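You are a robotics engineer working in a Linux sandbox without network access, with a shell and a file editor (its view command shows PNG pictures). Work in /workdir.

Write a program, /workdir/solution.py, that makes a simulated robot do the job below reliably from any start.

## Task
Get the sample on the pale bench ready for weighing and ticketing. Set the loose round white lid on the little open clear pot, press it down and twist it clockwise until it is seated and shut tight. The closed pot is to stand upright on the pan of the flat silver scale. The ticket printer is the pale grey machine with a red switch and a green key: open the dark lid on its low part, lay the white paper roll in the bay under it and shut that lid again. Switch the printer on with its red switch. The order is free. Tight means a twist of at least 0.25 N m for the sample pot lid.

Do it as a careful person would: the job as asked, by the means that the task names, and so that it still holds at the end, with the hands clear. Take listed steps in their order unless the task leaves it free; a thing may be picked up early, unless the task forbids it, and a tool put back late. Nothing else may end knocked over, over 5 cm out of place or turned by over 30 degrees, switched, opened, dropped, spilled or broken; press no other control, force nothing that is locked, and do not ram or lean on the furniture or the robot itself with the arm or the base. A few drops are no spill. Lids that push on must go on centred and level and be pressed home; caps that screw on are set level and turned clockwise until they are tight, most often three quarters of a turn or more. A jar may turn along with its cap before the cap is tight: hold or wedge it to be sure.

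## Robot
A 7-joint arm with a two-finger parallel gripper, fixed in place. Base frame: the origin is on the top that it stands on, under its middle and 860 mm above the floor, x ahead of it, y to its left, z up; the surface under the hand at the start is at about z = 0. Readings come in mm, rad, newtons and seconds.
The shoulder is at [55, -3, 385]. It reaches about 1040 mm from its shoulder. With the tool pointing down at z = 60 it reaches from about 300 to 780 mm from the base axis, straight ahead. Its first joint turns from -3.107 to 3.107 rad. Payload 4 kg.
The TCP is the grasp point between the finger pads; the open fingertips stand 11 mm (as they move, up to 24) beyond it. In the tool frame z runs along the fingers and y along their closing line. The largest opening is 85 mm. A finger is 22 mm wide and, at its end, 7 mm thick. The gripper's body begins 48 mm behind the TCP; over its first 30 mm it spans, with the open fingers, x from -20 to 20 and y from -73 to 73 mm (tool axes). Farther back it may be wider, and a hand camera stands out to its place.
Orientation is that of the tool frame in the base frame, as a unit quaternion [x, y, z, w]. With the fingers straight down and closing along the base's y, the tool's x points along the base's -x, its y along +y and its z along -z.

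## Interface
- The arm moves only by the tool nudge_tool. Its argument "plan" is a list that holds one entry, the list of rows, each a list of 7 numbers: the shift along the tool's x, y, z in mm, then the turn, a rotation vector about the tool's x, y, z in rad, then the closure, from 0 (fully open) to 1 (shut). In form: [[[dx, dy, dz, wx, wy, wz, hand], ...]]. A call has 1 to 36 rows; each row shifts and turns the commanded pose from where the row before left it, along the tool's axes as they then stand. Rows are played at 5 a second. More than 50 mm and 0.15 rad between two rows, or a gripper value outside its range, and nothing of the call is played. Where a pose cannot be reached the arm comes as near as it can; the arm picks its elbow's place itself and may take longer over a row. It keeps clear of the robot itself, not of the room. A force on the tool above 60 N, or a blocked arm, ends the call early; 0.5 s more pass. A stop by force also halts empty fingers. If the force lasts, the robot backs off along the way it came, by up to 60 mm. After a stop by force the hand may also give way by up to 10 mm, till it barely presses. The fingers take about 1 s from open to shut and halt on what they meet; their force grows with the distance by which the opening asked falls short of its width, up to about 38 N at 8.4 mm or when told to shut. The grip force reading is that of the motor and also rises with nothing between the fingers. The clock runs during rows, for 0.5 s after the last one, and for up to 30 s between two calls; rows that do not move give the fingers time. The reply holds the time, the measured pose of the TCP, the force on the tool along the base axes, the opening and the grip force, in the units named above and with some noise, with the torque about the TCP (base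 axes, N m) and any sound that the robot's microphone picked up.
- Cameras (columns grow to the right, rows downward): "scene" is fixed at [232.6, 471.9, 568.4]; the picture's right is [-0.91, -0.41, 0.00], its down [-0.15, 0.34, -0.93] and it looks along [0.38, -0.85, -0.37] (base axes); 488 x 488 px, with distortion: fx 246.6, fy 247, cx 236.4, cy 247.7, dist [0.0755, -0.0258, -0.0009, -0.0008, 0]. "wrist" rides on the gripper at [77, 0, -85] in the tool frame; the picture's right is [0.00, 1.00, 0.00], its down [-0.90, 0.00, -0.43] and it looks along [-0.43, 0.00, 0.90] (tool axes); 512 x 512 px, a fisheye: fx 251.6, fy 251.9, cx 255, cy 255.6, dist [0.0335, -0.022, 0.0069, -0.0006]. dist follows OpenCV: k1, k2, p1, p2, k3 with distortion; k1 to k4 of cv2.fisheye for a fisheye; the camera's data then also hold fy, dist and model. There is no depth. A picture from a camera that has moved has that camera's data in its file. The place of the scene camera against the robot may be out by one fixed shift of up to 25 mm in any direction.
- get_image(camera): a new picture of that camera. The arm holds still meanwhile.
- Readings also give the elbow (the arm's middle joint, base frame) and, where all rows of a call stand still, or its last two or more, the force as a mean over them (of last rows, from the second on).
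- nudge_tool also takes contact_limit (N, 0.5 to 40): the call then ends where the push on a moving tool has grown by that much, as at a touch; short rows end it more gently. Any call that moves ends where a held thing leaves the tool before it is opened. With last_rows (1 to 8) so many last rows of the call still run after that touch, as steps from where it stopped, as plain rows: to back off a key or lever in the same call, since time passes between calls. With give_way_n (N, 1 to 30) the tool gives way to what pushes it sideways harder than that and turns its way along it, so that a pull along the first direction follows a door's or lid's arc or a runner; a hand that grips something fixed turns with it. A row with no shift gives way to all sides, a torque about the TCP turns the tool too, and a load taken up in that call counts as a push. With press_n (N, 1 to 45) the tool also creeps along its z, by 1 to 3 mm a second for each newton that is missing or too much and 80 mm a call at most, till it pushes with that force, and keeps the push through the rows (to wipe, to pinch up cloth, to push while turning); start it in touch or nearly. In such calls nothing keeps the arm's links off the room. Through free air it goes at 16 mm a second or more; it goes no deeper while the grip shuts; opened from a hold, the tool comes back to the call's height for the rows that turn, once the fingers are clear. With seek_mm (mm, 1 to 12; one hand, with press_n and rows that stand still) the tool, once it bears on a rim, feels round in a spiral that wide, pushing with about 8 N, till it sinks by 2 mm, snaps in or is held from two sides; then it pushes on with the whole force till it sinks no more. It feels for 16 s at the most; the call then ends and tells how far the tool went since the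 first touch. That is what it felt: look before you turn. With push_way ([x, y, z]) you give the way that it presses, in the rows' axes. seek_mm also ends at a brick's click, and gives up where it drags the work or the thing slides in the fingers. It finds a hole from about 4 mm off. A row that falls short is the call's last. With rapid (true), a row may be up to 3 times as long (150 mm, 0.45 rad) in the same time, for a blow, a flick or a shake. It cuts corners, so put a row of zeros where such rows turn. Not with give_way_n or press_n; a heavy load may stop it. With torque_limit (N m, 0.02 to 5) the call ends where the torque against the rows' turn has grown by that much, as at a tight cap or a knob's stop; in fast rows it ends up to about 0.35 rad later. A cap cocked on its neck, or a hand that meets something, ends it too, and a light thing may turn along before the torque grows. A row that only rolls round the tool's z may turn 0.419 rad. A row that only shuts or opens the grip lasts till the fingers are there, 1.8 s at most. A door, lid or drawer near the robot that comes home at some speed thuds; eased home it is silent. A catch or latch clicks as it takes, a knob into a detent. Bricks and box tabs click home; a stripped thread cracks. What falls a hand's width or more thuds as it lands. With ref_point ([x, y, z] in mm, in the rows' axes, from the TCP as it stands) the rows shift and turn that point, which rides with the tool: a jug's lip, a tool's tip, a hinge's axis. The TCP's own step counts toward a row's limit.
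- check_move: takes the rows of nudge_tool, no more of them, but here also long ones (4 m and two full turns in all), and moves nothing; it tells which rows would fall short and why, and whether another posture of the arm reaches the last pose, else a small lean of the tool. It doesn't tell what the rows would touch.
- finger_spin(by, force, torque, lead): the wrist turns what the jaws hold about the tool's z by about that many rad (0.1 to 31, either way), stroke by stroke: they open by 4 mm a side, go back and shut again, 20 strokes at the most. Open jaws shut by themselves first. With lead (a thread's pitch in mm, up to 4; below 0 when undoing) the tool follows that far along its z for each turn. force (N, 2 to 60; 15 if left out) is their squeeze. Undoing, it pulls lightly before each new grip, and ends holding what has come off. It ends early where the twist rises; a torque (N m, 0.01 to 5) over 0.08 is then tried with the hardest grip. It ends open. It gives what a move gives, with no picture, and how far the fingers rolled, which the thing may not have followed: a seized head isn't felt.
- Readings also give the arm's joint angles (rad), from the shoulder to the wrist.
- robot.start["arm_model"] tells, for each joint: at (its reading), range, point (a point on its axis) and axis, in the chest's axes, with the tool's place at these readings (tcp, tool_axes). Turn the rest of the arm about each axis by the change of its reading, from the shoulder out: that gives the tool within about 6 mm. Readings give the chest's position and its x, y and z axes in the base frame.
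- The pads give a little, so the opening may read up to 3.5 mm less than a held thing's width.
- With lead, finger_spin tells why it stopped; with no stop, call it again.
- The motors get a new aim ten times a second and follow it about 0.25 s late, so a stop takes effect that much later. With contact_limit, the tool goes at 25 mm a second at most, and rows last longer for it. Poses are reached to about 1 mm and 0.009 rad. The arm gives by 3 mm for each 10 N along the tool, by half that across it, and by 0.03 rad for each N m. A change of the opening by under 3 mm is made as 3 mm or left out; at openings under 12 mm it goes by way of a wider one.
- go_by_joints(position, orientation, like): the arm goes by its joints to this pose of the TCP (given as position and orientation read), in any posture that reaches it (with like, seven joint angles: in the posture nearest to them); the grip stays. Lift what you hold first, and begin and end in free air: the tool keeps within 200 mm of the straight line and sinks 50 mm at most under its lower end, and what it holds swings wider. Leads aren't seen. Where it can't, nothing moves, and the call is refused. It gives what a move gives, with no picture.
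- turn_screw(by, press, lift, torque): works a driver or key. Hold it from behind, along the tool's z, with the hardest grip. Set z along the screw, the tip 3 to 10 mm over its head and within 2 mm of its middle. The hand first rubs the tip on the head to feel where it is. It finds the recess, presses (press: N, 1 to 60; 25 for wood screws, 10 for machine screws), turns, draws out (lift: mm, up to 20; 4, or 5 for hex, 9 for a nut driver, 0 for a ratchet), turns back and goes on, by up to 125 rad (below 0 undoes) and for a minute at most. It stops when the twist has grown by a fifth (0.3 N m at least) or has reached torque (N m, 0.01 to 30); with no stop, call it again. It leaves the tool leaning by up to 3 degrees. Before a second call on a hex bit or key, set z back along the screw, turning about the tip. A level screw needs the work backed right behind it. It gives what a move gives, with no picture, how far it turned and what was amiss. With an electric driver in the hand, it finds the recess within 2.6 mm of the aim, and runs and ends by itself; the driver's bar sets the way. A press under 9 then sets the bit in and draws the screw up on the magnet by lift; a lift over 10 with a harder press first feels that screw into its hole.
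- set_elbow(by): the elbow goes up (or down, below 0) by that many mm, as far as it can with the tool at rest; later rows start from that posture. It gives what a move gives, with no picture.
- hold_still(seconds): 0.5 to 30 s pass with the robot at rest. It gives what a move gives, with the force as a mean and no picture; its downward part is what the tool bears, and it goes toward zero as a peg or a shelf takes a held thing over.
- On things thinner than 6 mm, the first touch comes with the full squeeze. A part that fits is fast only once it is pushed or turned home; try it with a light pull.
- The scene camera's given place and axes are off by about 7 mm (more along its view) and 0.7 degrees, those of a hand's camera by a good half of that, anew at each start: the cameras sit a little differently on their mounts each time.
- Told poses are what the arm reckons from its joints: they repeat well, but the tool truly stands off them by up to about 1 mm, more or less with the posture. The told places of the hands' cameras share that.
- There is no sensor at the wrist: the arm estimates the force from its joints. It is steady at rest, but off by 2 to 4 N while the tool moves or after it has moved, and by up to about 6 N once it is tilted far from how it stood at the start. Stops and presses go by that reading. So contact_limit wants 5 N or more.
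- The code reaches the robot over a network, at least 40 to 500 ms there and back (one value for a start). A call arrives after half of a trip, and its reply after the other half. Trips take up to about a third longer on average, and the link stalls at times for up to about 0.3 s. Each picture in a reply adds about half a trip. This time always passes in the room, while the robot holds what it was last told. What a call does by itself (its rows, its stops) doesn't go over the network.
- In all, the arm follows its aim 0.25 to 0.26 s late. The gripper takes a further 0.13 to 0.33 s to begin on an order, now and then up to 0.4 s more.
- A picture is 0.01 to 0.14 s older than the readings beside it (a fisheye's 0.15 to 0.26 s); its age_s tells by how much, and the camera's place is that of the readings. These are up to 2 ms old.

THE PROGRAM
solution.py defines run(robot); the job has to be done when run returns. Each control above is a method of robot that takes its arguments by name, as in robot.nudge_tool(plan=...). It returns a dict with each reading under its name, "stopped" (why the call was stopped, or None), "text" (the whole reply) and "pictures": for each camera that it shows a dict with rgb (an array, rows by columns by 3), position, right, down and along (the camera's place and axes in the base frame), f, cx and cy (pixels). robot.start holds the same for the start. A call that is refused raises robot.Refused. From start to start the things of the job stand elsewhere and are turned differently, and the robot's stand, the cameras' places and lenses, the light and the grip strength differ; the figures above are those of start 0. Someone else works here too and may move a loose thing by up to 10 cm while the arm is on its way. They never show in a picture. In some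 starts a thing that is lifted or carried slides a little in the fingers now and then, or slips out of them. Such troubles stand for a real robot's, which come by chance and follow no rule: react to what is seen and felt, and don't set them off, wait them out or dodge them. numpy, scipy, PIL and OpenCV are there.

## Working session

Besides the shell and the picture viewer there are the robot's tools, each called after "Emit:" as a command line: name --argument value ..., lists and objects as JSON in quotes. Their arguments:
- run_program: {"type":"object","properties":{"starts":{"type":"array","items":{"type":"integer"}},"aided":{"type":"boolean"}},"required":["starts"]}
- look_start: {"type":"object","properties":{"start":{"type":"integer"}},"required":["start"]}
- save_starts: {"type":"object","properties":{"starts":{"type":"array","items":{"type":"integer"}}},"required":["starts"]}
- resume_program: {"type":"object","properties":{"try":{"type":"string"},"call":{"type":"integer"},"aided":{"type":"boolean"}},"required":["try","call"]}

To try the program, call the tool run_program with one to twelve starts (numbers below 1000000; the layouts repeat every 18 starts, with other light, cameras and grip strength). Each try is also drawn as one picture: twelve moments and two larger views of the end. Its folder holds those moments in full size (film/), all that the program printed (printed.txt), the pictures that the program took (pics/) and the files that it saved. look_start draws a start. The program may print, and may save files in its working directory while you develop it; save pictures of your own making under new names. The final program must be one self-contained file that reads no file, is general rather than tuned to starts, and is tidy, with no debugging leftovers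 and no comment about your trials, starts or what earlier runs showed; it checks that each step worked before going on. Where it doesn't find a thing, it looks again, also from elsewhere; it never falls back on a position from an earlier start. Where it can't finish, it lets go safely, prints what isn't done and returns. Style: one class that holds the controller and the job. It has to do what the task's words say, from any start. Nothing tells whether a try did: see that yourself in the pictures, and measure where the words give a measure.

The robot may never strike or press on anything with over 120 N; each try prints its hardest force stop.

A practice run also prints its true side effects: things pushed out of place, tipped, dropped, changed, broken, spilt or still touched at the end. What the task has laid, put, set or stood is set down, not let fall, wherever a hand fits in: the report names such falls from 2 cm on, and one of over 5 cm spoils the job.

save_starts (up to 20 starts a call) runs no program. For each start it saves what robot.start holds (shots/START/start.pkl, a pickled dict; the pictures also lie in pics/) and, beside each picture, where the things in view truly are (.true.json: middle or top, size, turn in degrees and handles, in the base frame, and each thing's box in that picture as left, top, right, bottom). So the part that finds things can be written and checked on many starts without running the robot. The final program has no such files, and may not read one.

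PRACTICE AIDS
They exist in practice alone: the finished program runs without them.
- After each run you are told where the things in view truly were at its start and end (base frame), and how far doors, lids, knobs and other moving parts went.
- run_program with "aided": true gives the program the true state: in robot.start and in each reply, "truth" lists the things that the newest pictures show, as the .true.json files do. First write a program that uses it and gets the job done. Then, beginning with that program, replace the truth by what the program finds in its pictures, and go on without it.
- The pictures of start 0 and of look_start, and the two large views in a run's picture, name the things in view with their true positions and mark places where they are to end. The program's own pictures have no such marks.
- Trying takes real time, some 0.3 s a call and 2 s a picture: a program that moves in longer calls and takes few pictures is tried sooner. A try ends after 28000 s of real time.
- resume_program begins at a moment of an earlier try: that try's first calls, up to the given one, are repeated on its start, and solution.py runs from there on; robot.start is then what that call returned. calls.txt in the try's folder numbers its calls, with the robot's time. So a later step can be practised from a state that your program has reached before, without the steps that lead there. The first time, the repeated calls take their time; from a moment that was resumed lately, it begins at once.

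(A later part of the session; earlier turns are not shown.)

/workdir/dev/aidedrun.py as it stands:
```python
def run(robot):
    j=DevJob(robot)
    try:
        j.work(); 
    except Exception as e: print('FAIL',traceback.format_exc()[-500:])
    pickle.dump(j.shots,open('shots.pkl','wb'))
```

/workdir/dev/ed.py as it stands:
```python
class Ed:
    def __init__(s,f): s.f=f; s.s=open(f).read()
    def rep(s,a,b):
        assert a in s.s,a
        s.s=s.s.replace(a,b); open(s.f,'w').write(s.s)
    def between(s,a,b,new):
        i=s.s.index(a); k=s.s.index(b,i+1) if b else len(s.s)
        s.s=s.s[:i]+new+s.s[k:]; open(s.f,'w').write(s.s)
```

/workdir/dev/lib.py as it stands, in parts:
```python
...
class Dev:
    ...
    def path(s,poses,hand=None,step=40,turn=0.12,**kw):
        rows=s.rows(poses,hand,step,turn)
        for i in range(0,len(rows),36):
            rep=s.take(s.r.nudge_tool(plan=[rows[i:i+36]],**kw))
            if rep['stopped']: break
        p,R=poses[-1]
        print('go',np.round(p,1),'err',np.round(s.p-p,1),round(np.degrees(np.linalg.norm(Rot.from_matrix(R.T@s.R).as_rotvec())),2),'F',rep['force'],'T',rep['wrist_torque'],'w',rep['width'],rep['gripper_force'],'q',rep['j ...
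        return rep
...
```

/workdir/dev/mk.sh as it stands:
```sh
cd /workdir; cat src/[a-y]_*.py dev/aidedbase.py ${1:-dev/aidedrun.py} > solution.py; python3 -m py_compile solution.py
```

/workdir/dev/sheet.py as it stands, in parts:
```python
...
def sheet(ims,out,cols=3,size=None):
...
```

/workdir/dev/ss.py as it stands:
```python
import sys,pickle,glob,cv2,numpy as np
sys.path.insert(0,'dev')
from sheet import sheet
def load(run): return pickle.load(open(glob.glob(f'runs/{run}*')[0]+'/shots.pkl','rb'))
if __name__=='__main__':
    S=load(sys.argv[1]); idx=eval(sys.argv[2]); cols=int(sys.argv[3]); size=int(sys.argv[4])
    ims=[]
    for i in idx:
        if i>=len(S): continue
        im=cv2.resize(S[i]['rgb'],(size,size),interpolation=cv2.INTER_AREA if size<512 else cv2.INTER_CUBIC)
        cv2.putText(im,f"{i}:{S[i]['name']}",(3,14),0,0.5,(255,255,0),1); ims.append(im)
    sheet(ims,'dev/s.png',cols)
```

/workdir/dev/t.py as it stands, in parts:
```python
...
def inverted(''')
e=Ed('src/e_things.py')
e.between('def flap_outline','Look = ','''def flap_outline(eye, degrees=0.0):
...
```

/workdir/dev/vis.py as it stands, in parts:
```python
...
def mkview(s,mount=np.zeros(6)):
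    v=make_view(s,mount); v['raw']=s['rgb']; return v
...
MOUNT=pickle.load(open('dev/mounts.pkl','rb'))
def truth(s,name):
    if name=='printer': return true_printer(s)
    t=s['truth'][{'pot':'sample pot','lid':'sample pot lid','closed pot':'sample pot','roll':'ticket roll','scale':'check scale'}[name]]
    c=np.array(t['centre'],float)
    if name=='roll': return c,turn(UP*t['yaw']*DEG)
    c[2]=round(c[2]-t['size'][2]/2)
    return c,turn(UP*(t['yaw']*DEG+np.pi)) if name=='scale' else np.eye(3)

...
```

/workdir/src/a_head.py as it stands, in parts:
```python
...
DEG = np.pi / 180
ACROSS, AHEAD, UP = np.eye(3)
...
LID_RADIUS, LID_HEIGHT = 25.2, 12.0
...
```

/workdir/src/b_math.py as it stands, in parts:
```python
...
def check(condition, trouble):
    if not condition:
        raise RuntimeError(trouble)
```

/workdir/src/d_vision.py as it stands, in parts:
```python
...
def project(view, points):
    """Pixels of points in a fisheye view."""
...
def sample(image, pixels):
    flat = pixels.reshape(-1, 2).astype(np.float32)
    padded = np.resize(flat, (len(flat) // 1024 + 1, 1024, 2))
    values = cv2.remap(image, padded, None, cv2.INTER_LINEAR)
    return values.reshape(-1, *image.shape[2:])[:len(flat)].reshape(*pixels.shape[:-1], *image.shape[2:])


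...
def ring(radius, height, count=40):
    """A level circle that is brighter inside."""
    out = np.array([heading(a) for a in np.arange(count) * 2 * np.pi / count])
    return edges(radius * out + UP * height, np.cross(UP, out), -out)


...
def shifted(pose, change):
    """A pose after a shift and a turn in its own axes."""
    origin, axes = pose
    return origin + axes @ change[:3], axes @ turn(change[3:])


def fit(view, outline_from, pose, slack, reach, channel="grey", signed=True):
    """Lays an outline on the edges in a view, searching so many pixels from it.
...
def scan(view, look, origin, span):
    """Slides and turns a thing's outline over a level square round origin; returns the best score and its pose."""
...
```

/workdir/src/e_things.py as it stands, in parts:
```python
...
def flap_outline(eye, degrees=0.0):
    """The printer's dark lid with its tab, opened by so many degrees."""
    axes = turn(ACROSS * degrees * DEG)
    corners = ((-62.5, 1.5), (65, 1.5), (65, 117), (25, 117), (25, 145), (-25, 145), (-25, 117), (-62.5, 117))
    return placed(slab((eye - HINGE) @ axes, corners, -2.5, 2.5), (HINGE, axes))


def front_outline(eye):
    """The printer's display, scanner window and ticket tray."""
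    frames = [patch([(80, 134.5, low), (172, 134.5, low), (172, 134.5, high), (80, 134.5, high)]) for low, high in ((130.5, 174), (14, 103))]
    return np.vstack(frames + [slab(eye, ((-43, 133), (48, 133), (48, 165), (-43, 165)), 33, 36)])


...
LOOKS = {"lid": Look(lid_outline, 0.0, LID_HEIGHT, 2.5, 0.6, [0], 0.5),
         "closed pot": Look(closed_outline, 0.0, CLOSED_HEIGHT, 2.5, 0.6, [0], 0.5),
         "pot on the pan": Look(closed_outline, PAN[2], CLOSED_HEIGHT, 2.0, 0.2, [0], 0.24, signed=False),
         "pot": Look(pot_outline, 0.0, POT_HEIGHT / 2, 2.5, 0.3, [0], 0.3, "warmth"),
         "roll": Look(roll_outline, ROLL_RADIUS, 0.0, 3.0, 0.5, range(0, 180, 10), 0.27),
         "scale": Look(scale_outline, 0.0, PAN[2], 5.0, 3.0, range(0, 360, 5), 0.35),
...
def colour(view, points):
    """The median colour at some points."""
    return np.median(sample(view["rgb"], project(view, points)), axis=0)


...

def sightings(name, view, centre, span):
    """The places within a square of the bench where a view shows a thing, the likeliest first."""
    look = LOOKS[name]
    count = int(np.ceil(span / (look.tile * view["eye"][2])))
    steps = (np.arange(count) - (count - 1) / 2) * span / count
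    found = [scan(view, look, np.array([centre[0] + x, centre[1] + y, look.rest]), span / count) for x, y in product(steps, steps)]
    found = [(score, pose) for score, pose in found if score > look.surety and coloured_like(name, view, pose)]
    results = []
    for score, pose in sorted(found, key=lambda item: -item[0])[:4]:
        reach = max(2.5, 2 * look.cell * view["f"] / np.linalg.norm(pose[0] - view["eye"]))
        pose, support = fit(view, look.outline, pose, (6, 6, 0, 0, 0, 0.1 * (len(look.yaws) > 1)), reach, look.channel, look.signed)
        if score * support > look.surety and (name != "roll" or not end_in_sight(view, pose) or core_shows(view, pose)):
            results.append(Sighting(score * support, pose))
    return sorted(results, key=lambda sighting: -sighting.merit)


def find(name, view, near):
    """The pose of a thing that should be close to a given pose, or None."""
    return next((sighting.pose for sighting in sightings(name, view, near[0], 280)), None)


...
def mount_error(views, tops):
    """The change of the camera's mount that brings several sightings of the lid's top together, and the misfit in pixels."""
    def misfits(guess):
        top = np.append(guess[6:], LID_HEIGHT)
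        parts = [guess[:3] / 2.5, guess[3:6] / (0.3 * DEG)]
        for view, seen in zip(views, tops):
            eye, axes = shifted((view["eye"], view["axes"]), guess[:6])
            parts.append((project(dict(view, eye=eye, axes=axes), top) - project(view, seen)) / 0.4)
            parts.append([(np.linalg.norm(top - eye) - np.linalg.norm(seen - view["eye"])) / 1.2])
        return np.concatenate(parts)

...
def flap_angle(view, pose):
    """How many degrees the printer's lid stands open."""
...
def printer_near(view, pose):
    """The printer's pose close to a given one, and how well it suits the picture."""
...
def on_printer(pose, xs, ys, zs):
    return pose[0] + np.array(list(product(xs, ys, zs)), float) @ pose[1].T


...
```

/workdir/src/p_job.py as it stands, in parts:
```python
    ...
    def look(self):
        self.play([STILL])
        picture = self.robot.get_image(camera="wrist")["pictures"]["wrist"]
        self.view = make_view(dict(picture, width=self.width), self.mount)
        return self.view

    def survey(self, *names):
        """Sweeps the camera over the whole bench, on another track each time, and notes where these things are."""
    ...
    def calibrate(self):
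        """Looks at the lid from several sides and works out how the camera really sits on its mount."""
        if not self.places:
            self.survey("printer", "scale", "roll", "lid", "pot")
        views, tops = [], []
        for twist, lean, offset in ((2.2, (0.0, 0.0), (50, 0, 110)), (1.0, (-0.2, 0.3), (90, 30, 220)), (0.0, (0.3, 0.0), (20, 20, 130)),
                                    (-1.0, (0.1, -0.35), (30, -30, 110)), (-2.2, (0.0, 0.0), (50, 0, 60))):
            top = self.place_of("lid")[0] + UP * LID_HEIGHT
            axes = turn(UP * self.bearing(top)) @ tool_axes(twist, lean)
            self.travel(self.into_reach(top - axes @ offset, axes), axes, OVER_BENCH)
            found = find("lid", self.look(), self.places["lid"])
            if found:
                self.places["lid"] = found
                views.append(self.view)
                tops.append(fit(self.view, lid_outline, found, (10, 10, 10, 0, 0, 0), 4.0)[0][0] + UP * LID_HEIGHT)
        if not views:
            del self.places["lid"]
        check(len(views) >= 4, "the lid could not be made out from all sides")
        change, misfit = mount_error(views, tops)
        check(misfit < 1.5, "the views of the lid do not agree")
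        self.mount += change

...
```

```bash
cd /workdir; python3 - <<'E'
exec(open('dev/vis.py').read())
ims=[]
for r in ('034_start24','034_start33'):
    S=load(r)
    C=[(i,s) for i,s in enumerate(S) if s['name']=='calibrate'][:5]
    for i,s in C:
        v=mkview(s); T=truth(s,'lid'); look=LOOKS['lid']
        sc,p=scan(v,look,T[0]*[1,1,0],100)
        ground = sample(v["rgb"], project(v, p[0] * [1, 1, 0] + ring(60.0, 0.0)[:, :3]))
        own = colour(v, p[0] + ring(12.0, look.height)[:, :3]) / (np.median(ground, axis=0) + 1)
        p2,su=fit(v,look.outline,p,(6,6,0,0,0,0),5)
        print(r,i,round(sc,2),round(su,2),(p2[0]-T[0]).round(1),own.round(2),np.percentile(ground.mean(1),40).round(),v['pale'].round(), find('lid',v,T) is not None)
        ims.append(cv2.resize(s['rgb'],(380,380),interpolation=cv2.INTER_AREA))
sheet(ims,'dev/s.png',5)
E
```

```text
034_start24 6 0.91 0.75 [ 0.2 -4.9  0. ] [1.09 1.11 1.18] 214.0 247.0 True
034_start24 7 0.86 1.0 [-4.2 -2.3  0. ] [1.   1.   1.09] 247.0 248.0 True
034_start24 8 0.88 0.98 [-2.6  2.8  0. ] [1.09 1.1  1.21] 221.0 239.0 True
034_start24 9 0.89 0.55 [0.  2.9 0. ] [1.15 1.17 1.27] 208.0 217.0 False
034_start24 10 0.91 0.5 [ 5. -0.  0.] [1.16 1.16 1.18] 174.0 201.0 False
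034_start33 6 0.93 0.42 [-1.7  2.3  0. ] [1.17 1.18 1.2 ] 176.0 200.0 False
034_start33 7 0.92 0.65 [5.4 5.3 0. ] [1.15 1.17 1.22] 183.0 183.0 True
034_start33 8 0.92 0.45 [ 7.1 -0.   0. ] [1.22 1.23 1.27] 172.0 185.0 False
034_start33 9 0.92 0.4 [ 6.7 -2.4  0. ] [1.21 1.23 1.27] 171.0 178.0 False
034_start33 10 0.93 0.28 [-0.2 -8.4  0. ] [1.19 1.19 1.21] 165.0 188.0 False
```

View /workdir/dev/s.png

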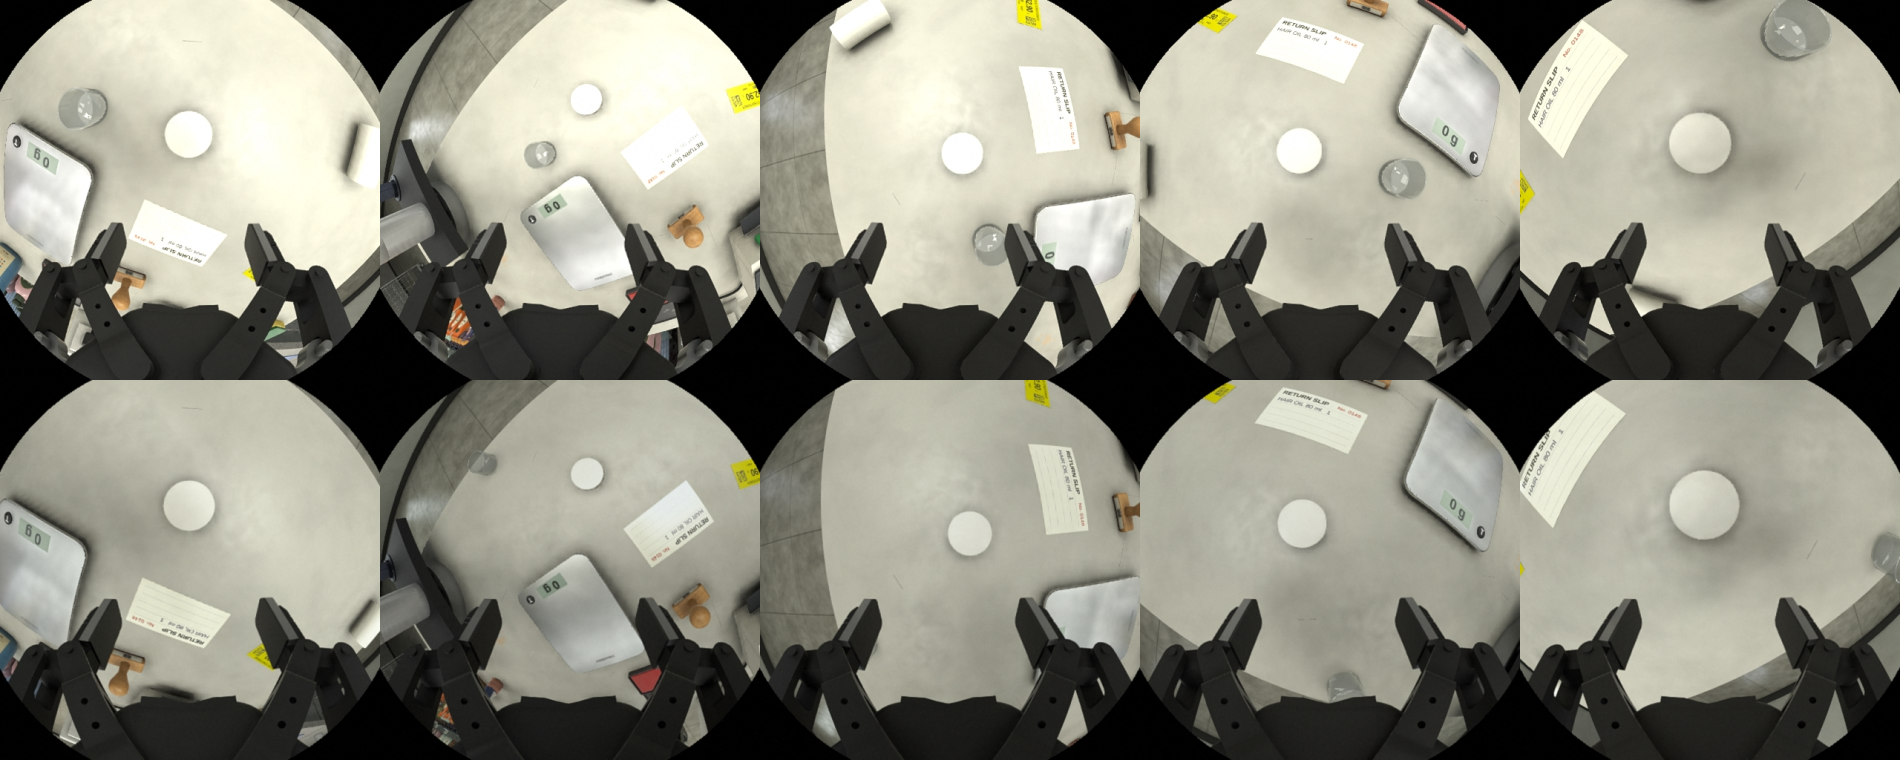

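```bash
cd /workdir; python3 - <<'E'
exec(open('dev/vis.py').read())
ims=[]
for r in ('034_start24','034_start33','034_start22','034_start28'):
    S=load(r)
    C=[(i,s) for i,s in enumerate(S) if s['name']=='calibrate'][:5]
    V=[];TT=[]
    for i,s in C:
        v=mkview(s); T=truth(s,'lid'); look=LOOKS['lid']
        sc,p=scan(v,look,T[0]*[1,1,0],100)
        p2,su=fit(v,look.outline,p,(10,10,10,0,0,0),5)
        print(r,i,round(sc,2),round(su,2),(p2[0]-T[0]).round(1),((p2[0]-T[0])@v['axes']).round(1),s['truth']['sample pot lid']['size'],s['f'])
        V.append(v);TT.append(p2[0]+UP*12)
    m,e=mount_error(V,TT); print(m[:3],m[3:]/DEG,e)
    for i,s in C:
        v=mkview(s,m); T=truth(s,'lid'); p2,su=fit(v,look.outline,T,(10,10,10,0,0,0),5); print('   ',(p2[0]-T[0]).round(1),su,end='')
    print()
E
```

```text
034_start24 6 0.91 1.0 [ 0.2 -4.9 -3.5] [-2.3  2.4  5. ] [51.0, 51.0, 12.0] 251.6
034_start24 7 0.86 1.0 [-4.2 -2.5  0.7] [-2.   4.3  1.3] [51.0, 51.0, 12.0] 251.6
034_start24 8 0.88 1.0 [-2.5  2.6 -3.5] [-2.4  2.2  3.9] [51.0, 51.0, 12.0] 251.6
034_start24 9 0.89 1.0 [ 0.9  3.2 -6.2] [-2.9  1.8  6.1] [51.0, 51.0, 12.0] 251.6
034_start24 10 0.91 1.0 [ 5.3  1.3 -4.3] [-3.2  2.1  5.8] [51.0, 51.0, 12.0] 251.6
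[ 3.2  -2.18 -4.15] [ 0.09 -0.17 -0.08] 1.1155901808746194
    [ 0.3 -0.1 -0.7] 1.0    [ 0.5 -1.3  3.1] 1.0    [ 0.3 -0.1  0.3] 1.0    [ 0.4 -0.3 -1.9] 1.0    [ 0.7 -0.  -1.5] 1.0
034_start33 6 0.93 1.0 [-3.2  3.8  8.4] [-0.8 -0.8 -9.7] [51.0, 51.0, 12.0] 251.6
034_start33 7 0.92 1.0 [5.3 3.3 8.6] [ -0.5  -2.9 -10.2] [51.0, 51.0, 12.0] 251.6
034_start33 8 0.92 1.0 [7.7 0.4 9.6] [ -0.9  -6.3 -10.6] [51.0, 51.0, 12.0] 251.6
034_start33 9 0.92 1.0 [ 7.1 -1.8  9.7] [ -4.4  -3.9 -10.6] [51.0, 51.0, 12.0] 251.6
034_start33 10 0.93 1.0 [-1.3 -7.2  8.7] [ -3.6  -2.  -10.6] [51.0, 51.0, 12.0] 251.6
[ 0.63  3.42 10.18] [0.17 0.29 0.42] 1.0590244126562425
    [ 2.1 -1.1  0.6] 1.0    [ 2.2 -1.4  0. ] 1.0    [ 3.2 -1.3  0.4] 1.0    [ 2.7 -0.   0.3] 1.0    [ 2.  -0.7  1. ] 1.0
034_start22 6 0.93 1.0 [ 5.6 -1.  -2.5] [4.2 2.3 3.9] [51.0, 51.0, 12.0] 251.6
034_start22 7 0.92 1.0 [ 2.  -3.6 -3.9] [4.8 0.9 2.8] [51.0, 51.0, 12.0] 251.6
034_start22 8 0.91 1.0 [-2.9 -4.  -3.8] [4.3 1.9 4.1] [51.0, 51.0, 12.0] 251.6
034_start22 9 0.91 1.0 [-5.1  0.4 -4.1] [3.9 2.2 4.7] [51.0, 51.0, 12.0] 251.6
034_start22 10 0.91 1.0 [-0.5  5.7 -2.4] [4.2 2.5 3.8] [51.0, 51.0, 12.0] 251.6
[-3.42 -3.05 -3.88] [-0.26 -0.26  0.05] 0.5464455221142828
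    [ 0.1 -0.2 -0.2] 1.0    [ 0.7  0.8 -0.8] 1.0    [ 0.1  0.1 -0.8] 1.0    [ 0.2  0.2 -0.9] 1.0    [0.1 0.2 0.1] 1.0
034_start28 6 0.93 1.0 [-3.3 -2.  -0.2] [-2.5 -2.8 -1.1] [51.0, 51.0, 12.0] 251.6
034_start28 7 0.93 1.0 [-2.2  2.   1.2] [-1.9 -2.1 -1.3] [51.0, 51.0, 12.0] 251.6
034_start28 8 0.92 1.0 [-0.1  2.   0.2] [-1.5 -1.3 -0.4] [51.0, 51.0, 12.0] 251.6
034_start28 9 0.92 1.0 [ 2.6  0.9 -0.1] [-1.4 -2.3 -0.2] [51.0, 51.0, 12.0] 251.6
034_start28 10 0.93 1.0 [ 2.4 -2.6  0.3] [-1.9 -2.5 -1.5] [51.0, 51.0, 12.0] 251.6
[2.81 1.7  0.92] [-0.16 -0.21 -0.14] 0.49793717376664404
    [-0.5 -0.4 -0.2] 1.0    [-0.3 -0.4  0.2] 1.0    [-0.5 -1.1 -0.6] 1.0    [-0.2 -0.6 -0.6] 1.0    [-0.1 -0.6  0.3] 1.0
```

```bash
cd /workdir; cat > dev/t9.py <<'E'
exec(open('dev/vis.py').read())
import os
def me(views,tops,prior,pr,rng):
    def misfits(guess):
        top = np.append(guess[6:], LID_HEIGHT)
        parts = [guess[:3] / prior, guess[3:6] / (pr * DEG)]
        for view, seen in zip(views, tops):
            eye, axes = shifted((view["eye"], view["axes"]), guess[:6])
            parts.append((project(dict(view, eye=eye, axes=axes), top) - project(view, seen)) / 0.4)
            d=np.linalg.norm(seen - view["eye"])
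            parts.append([(np.linalg.norm(top - eye) - d) / rng(d)])
        return np.concatenate(parts)
    result = least_squares(misfits, np.append(np.zeros(6), tops[0][:2]), x_scale=[1, 1, 1, 0.01, 0.01, 0.01, 1, 1])
    return result.x[:6], result.fun[6:].reshape(-1,3), result.x[6:]
for r in sorted(os.listdir('runs')):
    if r<'028' or not os.path.exists(f'runs/{r}/shots.pkl'): continue
    S=load(r); C=[s for s in S if s['name']=='calibrate'][:5]
    if len(C)<5: continue
    V=[mkview(s) for s in C]; T=[truth(s,'lid') for s in C]
    TT=[fit(v,lid_outline,scan(v,LOOKS['lid'],t[0]*[1,1,0],100)[1],(10,10,10,0,0,0),5)[0][0]+UP*12 for v,t in zip(V,T)]
    for prior,pr,rng in ((2.5,0.3,lambda d:1.2),(np.array([3,3,6]),0.35,lambda d:1.0*(d/200)**2)):
        m,res,xy=me(V,TT,prior,pr,rng)
        print(r[4:],m[:3].round(1),(m[3:]/DEG).round(2),'px',(0.4*np.abs(res[:,:2]).max()).round(2),'rng',res[:,2].round(1),'err',(xy-T[0][0][:2]).round(1))
E
python3 dev/t9.py
```

```text
start26 [-2.4 -0.8 -2.7] [-0.02  0.01 -0.03] px 0.6 rng [-0.7 -0.5 -0.2 -0.1 -0.3] err [-0.  -0.3]
start26 [-2.4 -0.9 -2.9] [-0.06  0.03 -0.04] px 0.64 rng [-0.6 -0.2 -0.   0.  -0.3] err [-0.  -0.3]
start30 [-3.5  0.8  0. ] [-0.02 -0.04  0.07] px 0.66 rng [-0.2  0.2 -0.5 -0.5 -0. ] err [0.4 0.2]
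start30 [-3.5  0.9 -0. ] [-0.01 -0.03  0.08] px 0.66 rng [-0.2  0.1 -0.4 -0.6  0. ] err [0.4 0.2]
start20 [-3.6 -1.7  1.5] [-0.06 -0.1   0.05] px 0.34 rng [ 0.2  0.  -0.2 -0.6  0.3] err [-0.3  0.6]
start20 [-3.7 -1.8  1.6] [-0.07 -0.09  0.06] px 0.33 rng [ 0.1 -0.1 -0.3 -0.9  0.3] err [-0.3  0.5]
start25 [ 3.7  2.5 -1.6] [-0.08 -0.54  0.25] px 0.9 rng [ 0.3  0.1 -0.5 -0.6  0. ] err [ 0.3 -0.5]
start25 [ 4.1  2.6 -1.6] [-0.07 -0.66  0.31] px 0.81 rng [ 0.5  0.1 -0.5 -0.6  0.1] err [ 0.2 -0.4]
start27 [2.8 0.6 1.4] [-0.16  0.39 -0.12] px 0.43 rng [ 0.3  0.8 -0.1 -0.2  0.8] err [-0.1  0.4]
start27 [2.7 0.5 1.7] [-0.16  0.44 -0.16] px 0.45 rng [ 0.   0.3 -0.4 -0.7  1.2] err [-0.1  0.4]
start35 [ 3.4 -2.2 -2.3] [0.14 0.08 0.06] px 0.28 rng [ 0.2  0.1 -0.6 -0.4  0.3] err [1.1 0.9]
start35 [ 3.5 -2.3 -2.2] [0.14 0.07 0.07] px 0.28 rng [ 0.1  0.  -0.7 -0.6  0.5] err [1.  0.9]
start22 [-3.4 -3.  -3.9] [-0.26 -0.26  0.05] px 0.55 rng [-0.2 -0.1 -0.4 -0.8 -0. ] err [0.1 0.2]
start22 [-3.4 -3.3 -4. ] [-0.33 -0.26  0.04] px 0.49 rng [-0.1 -0.  -0.3 -0.7  0.2] err [0.1 0.1]
start24 [ 3.2 -2.2 -4.1] [ 0.09 -0.17 -0.08] px 0.25 rng [-0.6  2.8  0.2 -1.6 -1.3] err [ 0.3 -0.2]
start24 [ 3.5 -1.9 -5.1] [ 0.09 -0.26 -0.1 ] px 0.19 rng [ 0.3  1.9  1.  -0.7 -0.9] err [ 0.3 -0.1]
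start28 [2.8 1.7 0.9] [-0.16 -0.21 -0.14] px 0.5 rng [-0.1  0.  -0.4 -0.5  0.2] err [-0.3 -0.6]
start28 [3.  1.7 1. ] [-0.16 -0.25 -0.15] px 0.47 rng [-0.3 -0.  -0.5 -0.7  0.3] err [-0.4 -0.6]
start33 [ 0.6  3.4 10.2] [0.17 0.29 0.42] px 1.06 rng [ 0.5 -0.1  0.   0.1  0.8] err [ 2.4 -0.8]
start33 [ 0.4  3.5 10.9] [0.26 0.33 0.5 ] px 1.1 rng [ 0.  -0.3 -0.5 -0.5  0.6] err [ 2.5 -0.8]
```

```bash
cd /workdir; cat > dev/_e.py <<'E'
from ed import Ed
e=Ed('src/e_things.py')
e.rep('''def sightings(name, view, centre, span):
    """The places within a square of the bench where a view shows a thing, the likeliest first."""''','''def sightings(name, view, centre, span, height_slack=0.0):
    """The places within a square of the bench where a view shows a thing, the likeliest first."""''')
e.rep('(6, 6, 0, 0, 0, 0.1 * (len(look.yaws) > 1))','(6, 6, height_slack, 0, 0, 0.1 * (len(look.yaws) > 1))')
e.rep('def find(name, view, near):','def find(name, view, near, height_slack=0.0):')
e.rep('sightings(name, view, near[0], 280)), None)','sightings(name, view, near[0], 280, height_slack)), None)')
e.rep('parts = [guess[:3] / 2.5, guess[3:6] / (0.3 * DEG)]','parts = [guess[:3] / (3, 3, 6), guess[3:6] / (0.35 * DEG)]')
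e.rep('''            parts.append([(np.linalg.norm(top - eye) - np.linalg.norm(seen - view["eye"])) / 1.2])''','''            distance = np.linalg.norm(seen - view["eye"])
            parts.append([(np.linalg.norm(top - eye) - distance) / (distance / 200) ** 2])''')
e=Ed('src/p_job.py')
e.rep('''            found = find("lid", self.look(), self.places["lid"])
            if found:
                self.places["lid"] = found
                views.append(self.view)
                tops.append(fit(self.view, lid_outline, found, (10, 10, 10, 0, 0, 0), 4.0)[0][0] + UP * LID_HEIGHT)
''','''            found = find("lid", self.look(), self.places["lid"], 10.0)
            if found:
                self.places["lid"] = (found[0] * [1, 1, 0], found[1])
                views.append(self.view)
                tops.append(found[0] + UP * LID_HEIGHT)
''')
e.rep('check(misfit < 1.5,','check(misfit < 2.5,')
E
PYTHONPATH=dev python3 dev/_e.py; python3 - <<'E'
exec(open('dev/vis.py').read())
import os,time
for r in sorted(os.listdir('runs')):
    if r<'028' or not os.path.exists(f'runs/{r}/shots.pkl'): continue
    S=load(r); C=[s for s in S if s['name']=='calibrate'][:5]
    if len(C)<5: continue
    V=[mkview(s) for s in C]; T=[truth(s,'lid') for s in C]
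    F=[sightings('lid',v,t[0]+(10,-15,0),280,10.0) for v,t in zip(V,T)]
    m,e=mount_error(V,[f[0].pose[0]+UP*12 for f in F]); MOUNT[r]=m
    out=[]
    for s in [s for s in S if s['name']=='look_at_printer'][:8]:
        v=mkview(s,m); t=truth(s,'printer'); t0=time.time(); su,p=printer_near(v,shifted(t,np.array([4,-3,0,0,0,0.01]))); dt=time.time()-t0
        out.append('%d(%.1f)'%(su*100,np.linalg.norm(p[0]-t[0])))
    print(r,[[round(x.merit*100) for x in f] for f in F],round(e,2),' '.join(out),round(dt,2))
pickle.dump(MOUNT,open('dev/mounts.pkl','wb'))
E
ls runs/034_start33
```

```text
028_start26 [[92], [91], [89], [90], [91]] 0.63 95(1.2) 94(0.7) 94(0.9) 93(1.5) 96(0.8) 96(1.2) 95(1.3) 0.33
028_start30 [[93], [92, 78], [92], [92], [93]] 0.65 93(0.3) 89(0.8) 89(0.4) 93(0.6) 93(0.5) 96(0.2) 0.32
032_start20 [[93], [93, 59], [92], [92], [93]] 0.35 95(0.8) 95(0.4) 97(0.1) 95(1.1) 96(1.7) 91(1.4) 0.34
032_start25 [[93], [92], [91, 54], [91], [91]] 0.81 86(0.9) 86(1.0) 86(1.4) 89(2.2) 88(1.5) 90(1.7) 0.33
032_start27 [[93], [93, 51], [92, 82], [93], [93]] 0.46 93(2.1) 90(1.5) 91(1.5) 91(1.0) 87(1.9) 93(1.4) 91(1.5) 91(1.4) 0.31
032_start35 [[92], [93], [92, 53], [92], [92]] 0.32 91(1.8) 88(2.5) 88(2.0) 88(2.1) 86(2.6) 88(1.6) 87(2.8) 91(1.3) 0.33
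034_start22 [[93], [92], [91], [91], [91]] 0.49 92(0.4) 91(0.2) 93(0.4) 96(0.9) 95(0.9) 96(0.9) 0.32
034_start24 [[91], [86], [88], [89], [91]] 0.75 95(0.2) 88(0.5) 88(0.5) 96(0.4) 87(0.6) 96(0.2) 86(0.6) 94(0.2) 0.31
034_start28 [[93], [93], [92], [92], [93]] 0.47 92(2.1) 84(1.8) 87(1.6) 90(2.2) 90(2.6) 90(2.3) 0.33
034_start33 [[93], [93, 82], [92, 91], [92], [93]] 1.1 85(4.2) 86(3.9) 67(3.3) 75(3.5) 73(3.8) 77(3.6) 78(4.2) 80(3.9) 0.31
calls.txt
film
film.png
pics
printed.txt
shots.pkl
solution.py
```

```bash
cd /workdir; python3 - <<'E'
exec(open('dev/vis.py').read())
for r in ('034_start33','034_start28','032_start35','034_start22'):
    S=load(r); m=MOUNT[r]; s=S[8]
    print(r,s['truth']['sample pot lid']['centre'],s['truth']['ticket roll lid']['pivot'],s['truth']['ticket roll lid']['axis'],s['dist'],s['cx'],s['cy'], ((np.array(s['position'])-s['tool'][0])@s['tool'][1]).round(1))
    for s in [s for s in S if s['name']=='look_at_printer'][:4]:
        v=mkview(s,m); t=truth(s,'printer'); su,p=printer_near(v,t); a=flap_angle(v,p)
        p2,su2=fit(v,lambda eye: np.vstack([front_outline(eye), flap_outline(eye, a)]),p,(8,8,8,0,0,0.05),4.0)
        p3,su3=fit(v,lambda eye: np.vstack([front_outline(eye), flap_outline(eye, a)]),p,(8,8,8,0.05,0.05,0.05),4.0)
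        c=np.array([30,100,100.])
        f=lambda p:(p[0]+p[1]@c-t[0]-t[1]@c).round(1)
        print('  ',a,round(su,2),f(p),round(su2,2),f(p2),round(su3,2),f(p3),(Rotation.from_matrix(p3[1]@t[1].T).as_rotvec()/DEG).round(2), t[0].round())
E
```

```text
034_start33 [520.0, -40.0, 6.0] [740.0, -503.0, 110.0] [1.0, 0.0, 0.0] [ 0.03 -0.02  0.01 -0.  ] 255.0 255.6 [ 77.1   0.3 -84.4]
   0.0 0.86 [ 3.5 -2.4 -0. ] 0.97 [ 3.  -1.6  2.3] 0.96 [ 3.  -1.4  2.2] [-0.27 -0.19  0.06] [ 680. -503.    0.]
   0.0 0.83 [ 3.6 -1.9 -0. ] 0.93 [ 2.9 -1.3  2.3] 0.94 [ 2.9 -1.3  2.3] [-0.05 -0.13  0.08] [ 680. -503.    0.]
   1.0 0.66 [ 2.7 -2.7 -0. ] 0.77 [ 2.7 -1.8  2.7] 0.86 [ 2.9 -1.9  2.3] [-0.75 -0.26 -0.33] [ 680. -503.    0.]
   0.0 0.75 [ 2.9 -2.2 -0. ] 0.92 [ 2.8 -1.6  2.4] 0.93 [ 2.8 -1.5  2.4] [-0.15 -0.14  0.07] [ 680. -503.    0.]
034_start28 [396.0, 339.0, 6.0] [879.0, 168.0, 110.0] [0.71, 0.71, 0.0] [ 0.03 -0.02  0.01 -0.  ] 255.0 255.6 [ 77.2   0.4 -84.3]
   0.0 0.93 [-1.3 -0.9 -0. ] 0.95 [-1.  -0.9 -0.8] 0.96 [-1.  -1.  -0.6] [ 0.14  0.4  -0.14] [837. 126.   0.]
   103.0 0.85 [-1.3 -0.5  0. ] 0.91 [-1.2 -0.5 -0.3] 0.96 [-1.1 -1.  -1.4] [ 0.36  0.29 -0.08] [837. 126.   0.]
   103.0 0.87 [-1.2 -0.6 -0. ] 0.91 [-0.9 -0.5 -0.5] 0.96 [-0.8 -1.  -1.5] [ 0.3   0.29 -0.09] [837. 126.   0.]
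   0.0 0.92 [-1.4 -1.3 -0. ] 0.93 [-1.1 -1.4 -0.6] 0.95 [-1.1 -1.4 -0.6] [ 0.1   0.36 -0.09] [837. 126.   0.]
032_start35 [339.0, -396.0, 6.0] [168.0, -879.0, 110.0] [0.71, -0.71, 0.0] [ 0.03 -0.02  0.01 -0.  ] 255.0 255.6 [ 76.7  -0.1 -84.7]
   0.0 0.92 [ 1.4  1.  -0. ] 0.92 [1.4 1.  0. ] 0.93 [ 1.2  1.  -0. ] [-0.08 -0.33  0.02] [ 126. -837.    0.]
   103.0 0.88 [ 1.8  1.5 -0. ] 0.88 [ 1.7  1.2 -0.6] 0.91 [ 1.4  1.4 -0.5] [-0.07 -0.45  0.06] [ 126. -837.    0.]
   103.0 0.89 [ 1.6  1.1 -0. ] 0.89 [ 1.5  1.1 -0. ] 0.91 [ 1.3  1.1 -0.1] [-0.07 -0.36  0.06] [ 126. -837.    0.]
   103.0 0.89 [ 1.6  1.1 -0. ] 0.9 [ 1.4  0.9 -0.6] 0.94 [ 1.1  1.  -0.5] [-0.05 -0.42  0.09] [ 126. -837.    0.]
034_start22 [520.0, -40.0, 6.0] [740.0, -503.0, 110.0] [1.0, 0.0, 0.0] [ 0.03 -0.02  0.01 -0.  ] 255.0 255.6 [ 77.1  -0.2 -84.6]
   0.0 0.93 [ 0.5 -0.5 -0. ] 0.9 [ 0.4 -0.2  0.4] 0.91 [ 0.3 -0.3  0.4] [ 0.05 -0.24 -0.08] [ 680. -503.    0.]
   104.0 0.93 [ 0.2 -0.1 -0. ] 0.92 [0.3 0.  0.1] 0.93 [ 0.2 -0.2 -0.2] [ 0.01 -0.28 -0.12] [ 680. -503.    0.]
   104.0 0.94 [0.7 0.1 0. ] 0.94 [0.6 0.1 0.1] 0.94 [ 0.5 -0.1 -0.1] [ 0.05 -0.26 -0.08] [ 680. -503.    0.]
   0.0 0.97 [ 0.8 -0.5 -0. ] 0.93 [ 0.8 -0.3  0.4] 0.96 [ 0.7 -0.3  0.4] [-0.02 -0.24  0.08] [ 680. -503.    0.]
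```

```bash
cd /workdir; python3 - <<'E'
exec(open('dev/vis.py').read())
S=load('034_start33')
for k,v in S[-1]['truth'].items(): print(k,{a:b for a,b in v.items() if a not in('name','box')})
E
tail -5 runs/034_start33/calls.txt; grep -c . runs/034_start22/calls.txt; tail -2 runs/034_start22/calls.txt
```

```text
sample pot {'centre': [358.0, -261.0, 38.0], 'size': [45.0, 45.0, 40.0], 'yaw': 72.0, 'tilt': 0, 'foot_top_z': [18.0, 58.0]}
check scale pan {'top': [360.0, -258.0, 18.0], 'size': [146.0, 140.0], 'yaw': 180.0}
ticket roll lid {'centre': [681.0, -439.0, 110.0], 'handles': [[680.0, -363.0, 110.0]], 'moves': 'turns', 'axis': [1.0, 0.0, 0.0], 'pivot': [740.0, -503.0, 110.0], 'now': -0.0, 'shut_open': [0.0, 105.0]}
ticket roll {'centre': [914.0, -16.0, 26.0], 'size': [78.0, 52.0, 52.0], 'yaw': -84.0, 'tilt': 0, 'foot_top_z': [0.0, 52.0]}
ticket station power switch {'centre': [713.0, -364.0, 72.0], 'handles': [[713.0, -359.0, 82.0]], 'moves': 'turns', 'axis': [1.0, 0.0, 0.0], 'pivot': [713.0, -365.0, 72.0], 'now': -8.0, 'shut_open': [-8.0, 8.0]}
sage green hair oil box flap {'centre': [-70.0, -458.0, 152.0], 'handles': [[-73.0, -440.0, 153.0]], 'moves': 'turns', 'axis': [0.99, 0.14, 0.0], 'pivot': [-67.0, -482.0, 153.0], 'now': -0.0, 'shut_open': [0.0, 160.0]}
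copper brown shampoo bottle pump {'centre': [132.0, -497.0, 206.0], 'handles': [[130.0, -500.0, 212.0]], 'moves': 'slides', 'axis': [0.0, 0.0, -1.0], 'now': -0.0, 'shut_open': [0.0, 8.0]}
sage green hair oil box {'centre': [20.0, -480.0, 76.0], 'size': [56.0, 45.0, 152.0], 'yaw': 174.0, 'tilt': 0, 'foot_top_z': [0.0, 152.0]}
navy hair mask tube {'centre': [-50.0, -330.0, 104.0], 'size': [70.0, 45.0, 193.0], 'yaw': -168.0, 'tilt': 0, 'foot_top_z': [7.0, 200.0]}
copper brown shampoo bottle {'centre': [130.0, -500.0, 93.0], 'size': [61.0, 60.0, 186.0], 'yaw': 180.0, 'tilt': 0, 'foot_top_z': [0.0, 186.0]}
slate blue tester bottle pump {'centre': [260.0, -487.0, 194.0], 'handles': [[260.0, -490.0, 203.0]], 'moves': 'slides', 'axis': [0.0, 0.0, -1.0], 'now': -0.0, 'shut_open': [0.0, 8.0]}
hair mask flip lid {'centre': [-50.0, -330.0, 3.0], 'handles': [[-55.0, -307.0, 5.0]], 'moves': 'turns', 'axis': [-0.98, -0.21, 0.0], 'pivot': [-45.0, -352.0, 7.0], 'now': -0.0, 'shut_open': [0.0, 150.0]}
returned hair oil box {'centre': [-65.0, -190.0, 76.0], 'size': [56.0, 45.0, 152.0], 'yaw': 170.0, 'tilt': 0, 'foot_top_z': [0.0, 152.0]}
white price ticket {'centre': [250.0, -700.0, 457.0], 'size': [76.0, 42.0, 1.0], 'yaw': 180.0, 'tilt': 90, 'foot_top_z': [436.0, 478.0]}
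slate blue tester bottle {'centre': [260.0, -490.0, 88.0], 'size': [86.0, 54.0, 176.0], 'yaw': 180.0, 'tilt': 0, 'foot_top_z': [0.0, 177.0]}
ticket roll bay {'top': [682.0, -447.0, 35.0], 'size': [98.0, 92.0], 'yaw': 180.0}
plum shampoo box flap {'centre': [-200.0, -508.0, 213.0], 'handles': [[-202.0, -485.0, 214.0]], 'moves': 'turns', 'axis': [1.0, 0.07, 0.0], 'pivot': [-198.0, -537.0, 214.0], 'now': -0.0, 'shut_open': [0.0, 160.0]}
plum shampoo box {'centre': [-200.0, -510.0, 107.0], 'size': [76.0, 54.0, 213.0], 'yaw': -176.0, 'tilt': 0, 'foot_top_z': [0.0, 213.0]}
orange conditioner tube {'centre': [-189.0, -260.0, 103.0], 'size': [67.0, 45.0, 183.0], 'yaw': -180.0, 'tilt': 0, 'foot_top_z': [11.0, 194.0]}
coral body wash bottle {'centre': [-312.0, -746.0, 268.0], 'size': [62.0, 62.0, 196.0], 'yaw': 179.0, 'tilt': 0, 'foot_top_z': [170.0, 366.0]}
white scalp cream tube {'centre': [216.0, -798.0, 559.0], 'size': [66.0, 45.0, 163.0], 'yaw': -180.0, 'tilt': 0, 'foot_top_z': [477.0, 640.0]}
ink pad {'centre': [430.0, -470.0, 8.0], 'size': [110.0, 144.0, 16.0], 'yaw': 180.0, 'tilt': 0, 'foot_top_z': [0.0, 16.0]}
rubber stamp {'centre': [550.0, -300.0, 39.0], 'size': [62.0, 32.0, 78.0], 'yaw': -170.0, 'tilt': 0, 'foot_top_z': [0.0, 78.0], 'handles': [[550.0, -300.0, 61.0]]}
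check scale {'centre': [360.0, -240.0, 9.0], 'size': [170.0, 220.0, 18.0], 'yaw': 180.0, 'tilt': 0, 'foot_top_z': [0.0, 18.0]}
green print key {'centre': [658.0, -365.0, 73.0], 'handles': [[658.0, -361.0, 73.0]], 'moves': 'slides', 'axis': [0.0, -1.0, 0.0], 'now': -0.0, 'shut_open': [0.0, 4.0]}
check scale tare button {'centre': [305.0, -154.0, 19.0], 'handles': [[305.0, -154.0, 21.0]], 'moves': 'slides', 'axis': [0.0, 0.0, -1.0], 'now': -0.0, 'shut_open': [0.0, 2.0]}
return slip card {'centre': [580.0, -175.0, 0.0], 'size': [127.0, 76.0, 1.0], 'yaw': -176.0, 'tilt': 0, 'foot_top_z': [0.0, 1.0]}
price ticket station plug {'centre': [540.0, -558.0, 85.0], 'size': [36.0, 40.0, 43.0], 'yaw': 180.0, 'tilt': 90, 'foot_top_z': [65.0, 105.0]}
sample pot lid {'centre': [358.0, -261.0, 55.0], 'size': [51.0, 51.0, 12.0], 'yaw': -141.0, 'tilt': 0, 'foot_top_z': [49.0, 61.0]}
old yellow offer ticket {'centre': [770.0, -180.0, 0.0], 'size': [94.0, 42.0, 1.0], 'yaw': 168.0, 'tilt': 0, 'foot_top_z': [0.0, 1.0]}
price ticket station {'centre': [741.0, -422.0, 95.0], 'size': [252.0, 167.0, 190.0], 'yaw': 180.0, 'tilt': 0, 'foot_top_z': [0.0, 190.0]}
price ticket station cord {'centre': [583.0, -535.0, 14.0], 'corners': [[543.0, -551.0, 42.0], [650.0, -507.0, 20.0], [650.0, -507.0, 20.0], [538.0, -539.0, 9.0]], 'top_z': 55.0}
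spray bottle trigger {'centre': [988.0, -479.0, 225.0], 'handles': [[992.0, -473.0, 220.0]], 'moves': 'turns', 'axis': [-0.87, 0.5, 0.0], 'pivot': [986.0, -482.0, 248.0], 'now': -0.0, 'shut_open': [0.0, 20.0]}
sponge {'centre': [970.0, -360.0, 16.0], 'corners': [[992.0, -410.0, 3.0], [1007.0, -321.0, 3.0], [948.0, -311.0, 17.0], [933.0, -399.0, 29.0]], 'top_z': 32.0}
spray bottle {'centre': [970.0, -510.0, 135.0], 'size': [111.0, 58.0, 270.0], 'yaw': -120.0, 'tilt': 0, 'foot_top_z': [0.0, 270.0]}
hair oil box flap {'centre': [-65.0, -188.0, 152.0], 'handles': [[-62.0, -170.0, 153.0]], 'moves': 'turns', 'axis': [0.98, -0.17, 0.0], 'pivot': [-69.0, -212.0, 153.0], 'now': -0.0, 'shut_open': [0.0, 160.0]}
locked coral body wash bottle {'centre': [-172.0, -707.0, -22.0], 'size': [62.0, 64.0, 215.0], 'yaw': 179.0, 'tilt': 0, 'foot_top_z': [-130.0, 85.0]}
781 1089.7 s nudge_tool
782 1090.5 s nudge_tool
783 1091.2 s nudge_tool
784 1091.3 s get_image
785 1093.5 s nudge_tool
213
212 396.9 s get_image
213 398.8 s nudge_tool
```

```bash
cd /workdir; cat > dev/_e.py <<'E'
from ed import Ed
e=Ed('src/e_things.py')
e.between('def printer_near(','def on_printer(','''def find_printer(view, near):
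    """The pose of the printer, its lid open or shut, at a given pose or else round about it; or None."""
    slack = (8, 8, 2, 0, 0, 0.05)
    for span in (0, 100):
        guesses = [shifted(near, np.array([x, y, 0, 0, 0, 0])) for x, y in product(range(-span, span + 1, 20), repeat=2)]
        guesses += [sighting.pose for sighting in sightings("printer", view, near[0], 280)]
        pose, _ = max((fit(view, front_outline, guess, slack, 10.0) for guess in guesses), key=lambda result: result[1])
        angle = flap_angle(view, pose)
        pose, support = fit(view, lambda eye: np.vstack([front_outline(eye), flap_outline(eye, angle)]), pose, slack, 4.0)
        if support > 0.65 and abs(pose[0][2]) < 6:
            return pose
    return None


''')
e=Ed('src/p_job.py')
e.between('''            view, known = self.look(), self.places["printer"]''','    def open_printer','''            found = find_printer(self.look(), self.places["printer"])
            if found:
                self.places["printer"] = found
                return flap_angle(self.view, found)
        self.survey("printer")
        raise RuntimeError("the printer could not be made out from close by")

''')
E
PYTHONPATH=dev python3 dev/_e.py; cat > dev/t5.py <<'E'
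exec(open('dev/vis.py').read())
import os,time
rng=np.random.default_rng(0)
for r in [r for r in MOUNT if r>'028']:
    S=load(r); m=MOUNT[r]; out=[]
    for s in [s for s in S if s['name']=='look_at_printer'][:5]:
        v=mkview(s,m); t=truth(s,'printer'); a=s['truth']['ticket roll lid']['now']
        for d in ([6,6,0,0,0,0.02],[50,50,0,0,0,0.03]):
            t0=time.time(); p=find_printer(v,shifted(t,np.clip(rng.normal(size=6),-2,2)*d)); dt=time.time()-t0
            c=np.array([30,100,100.])
            out.append('None' if not p else '%d/%d(%.1f %.0fs)'%(flap_angle(v,p),a,np.linalg.norm(p[0]+p[1]@c-t[0]-t[1]@c),dt))
    print(r,' '.join(out))
E
python3 dev/t5.py
```

```text
028_start26 0/0(0.9 1s) 0/0(0.9 1s) 104/104(0.4 1s) 104/104(0.5 5s) 104/104(0.6 1s) 104/104(0.6 5s) 103/105(1.3 1s) 103/105(1.3 5s) 0/0(0.9 1s) 0/0(1.0 1s)
028_start30 0/0(0.5 1s) 0/0(0.5 1s) 104/105(1.0 1s) 104/105(1.2 4s) 104/105(0.8 1s) 104/105(0.8 4s) 0/0(0.9 1s) 0/0(0.9 1s) 0/0(0.7 1s) 0/0(0.8 1s)
032_start20 0/0(0.9 1s) 0/0(0.9 1s) 103/104(0.3 1s) 103/104(0.4 5s) 104/105(0.5 1s) 104/105(0.5 1s) 0/0(0.9 0s) 0/0(0.9 0s) 0/0(1.4 0s) 0/0(1.3 0s)
032_start25 0/0(2.3 0s) 0/0(2.3 0s) 104/103(0.7 0s) 104/103(0.7 2s) 104/103(2.7 0s) 104/103(1.1 2s) -1/0(2.0 0s) -1/0(2.0 0s) -1/0(2.5 0s) -1/0(2.5 0s)
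032_start27 0/0(1.8 0s) 0/0(1.8 0s) 103/103(1.5 0s) 103/103(1.6 2s) 103/103(1.4 0s) 103/103(1.5 2s) 103/103(1.1 0s) 103/103(1.2 2s) 103/103(1.9 0s) 103/103(1.9 2s)
032_start35 0/0(1.7 1s) 0/0(1.7 1s) 104/103(2.3 1s) 104/103(2.3 2s) 104/103(2.0 0s) 103/103(1.9 2s) 104/103(1.9 0s) 104/103(1.9 2s) 104/103(2.5 0s) 103/103(2.5 2s)
034_start22 0/0(0.7 0s) 0/0(0.7 0s) 104/104(0.3 0s) 104/104(0.3 2s) 104/104(0.7 0s) 104/104(0.6 2s) 0/0(0.9 0s) 0/0(0.9 0s) 0/0(0.9 0s) 0/0(0.9 0s)
034_start24 0/0(0.3 0s) 0/0(0.3 0s) 0/0(1.1 0s) 0/0(1.0 0s) 0/0(0.9 0s) 0/0(0.9 0s) 0/0(0.5 0s) 0/0(0.5 0s) 0/0(0.6 0s) 0/0(0.7 0s)
034_start28 0/0(1.5 0s) 0/0(1.5 0s) 103/103(1.3 0s) 103/103(1.3 2s) 103/103(1.2 0s) 102/103(1.6 0s) 0/0(1.8 0s) 0/0(1.9 0s) 0/0(2.1 0s) 0/0(2.2 0s)
034_start33 0/0(4.1 0s) 0/0(4.1 0s) 0/0(4.0 0s) 0/0(4.0 0s) 0/0(4.1 0s) 0/0(4.1 0s) 0/0(4.1 0s) 0/0(4.1 2s) 0/0(4.0 0s) 0/0(4.1 0s)
```

```bash
cd /workdir; sh dev/mk.sh
```

```text
(no output)
```

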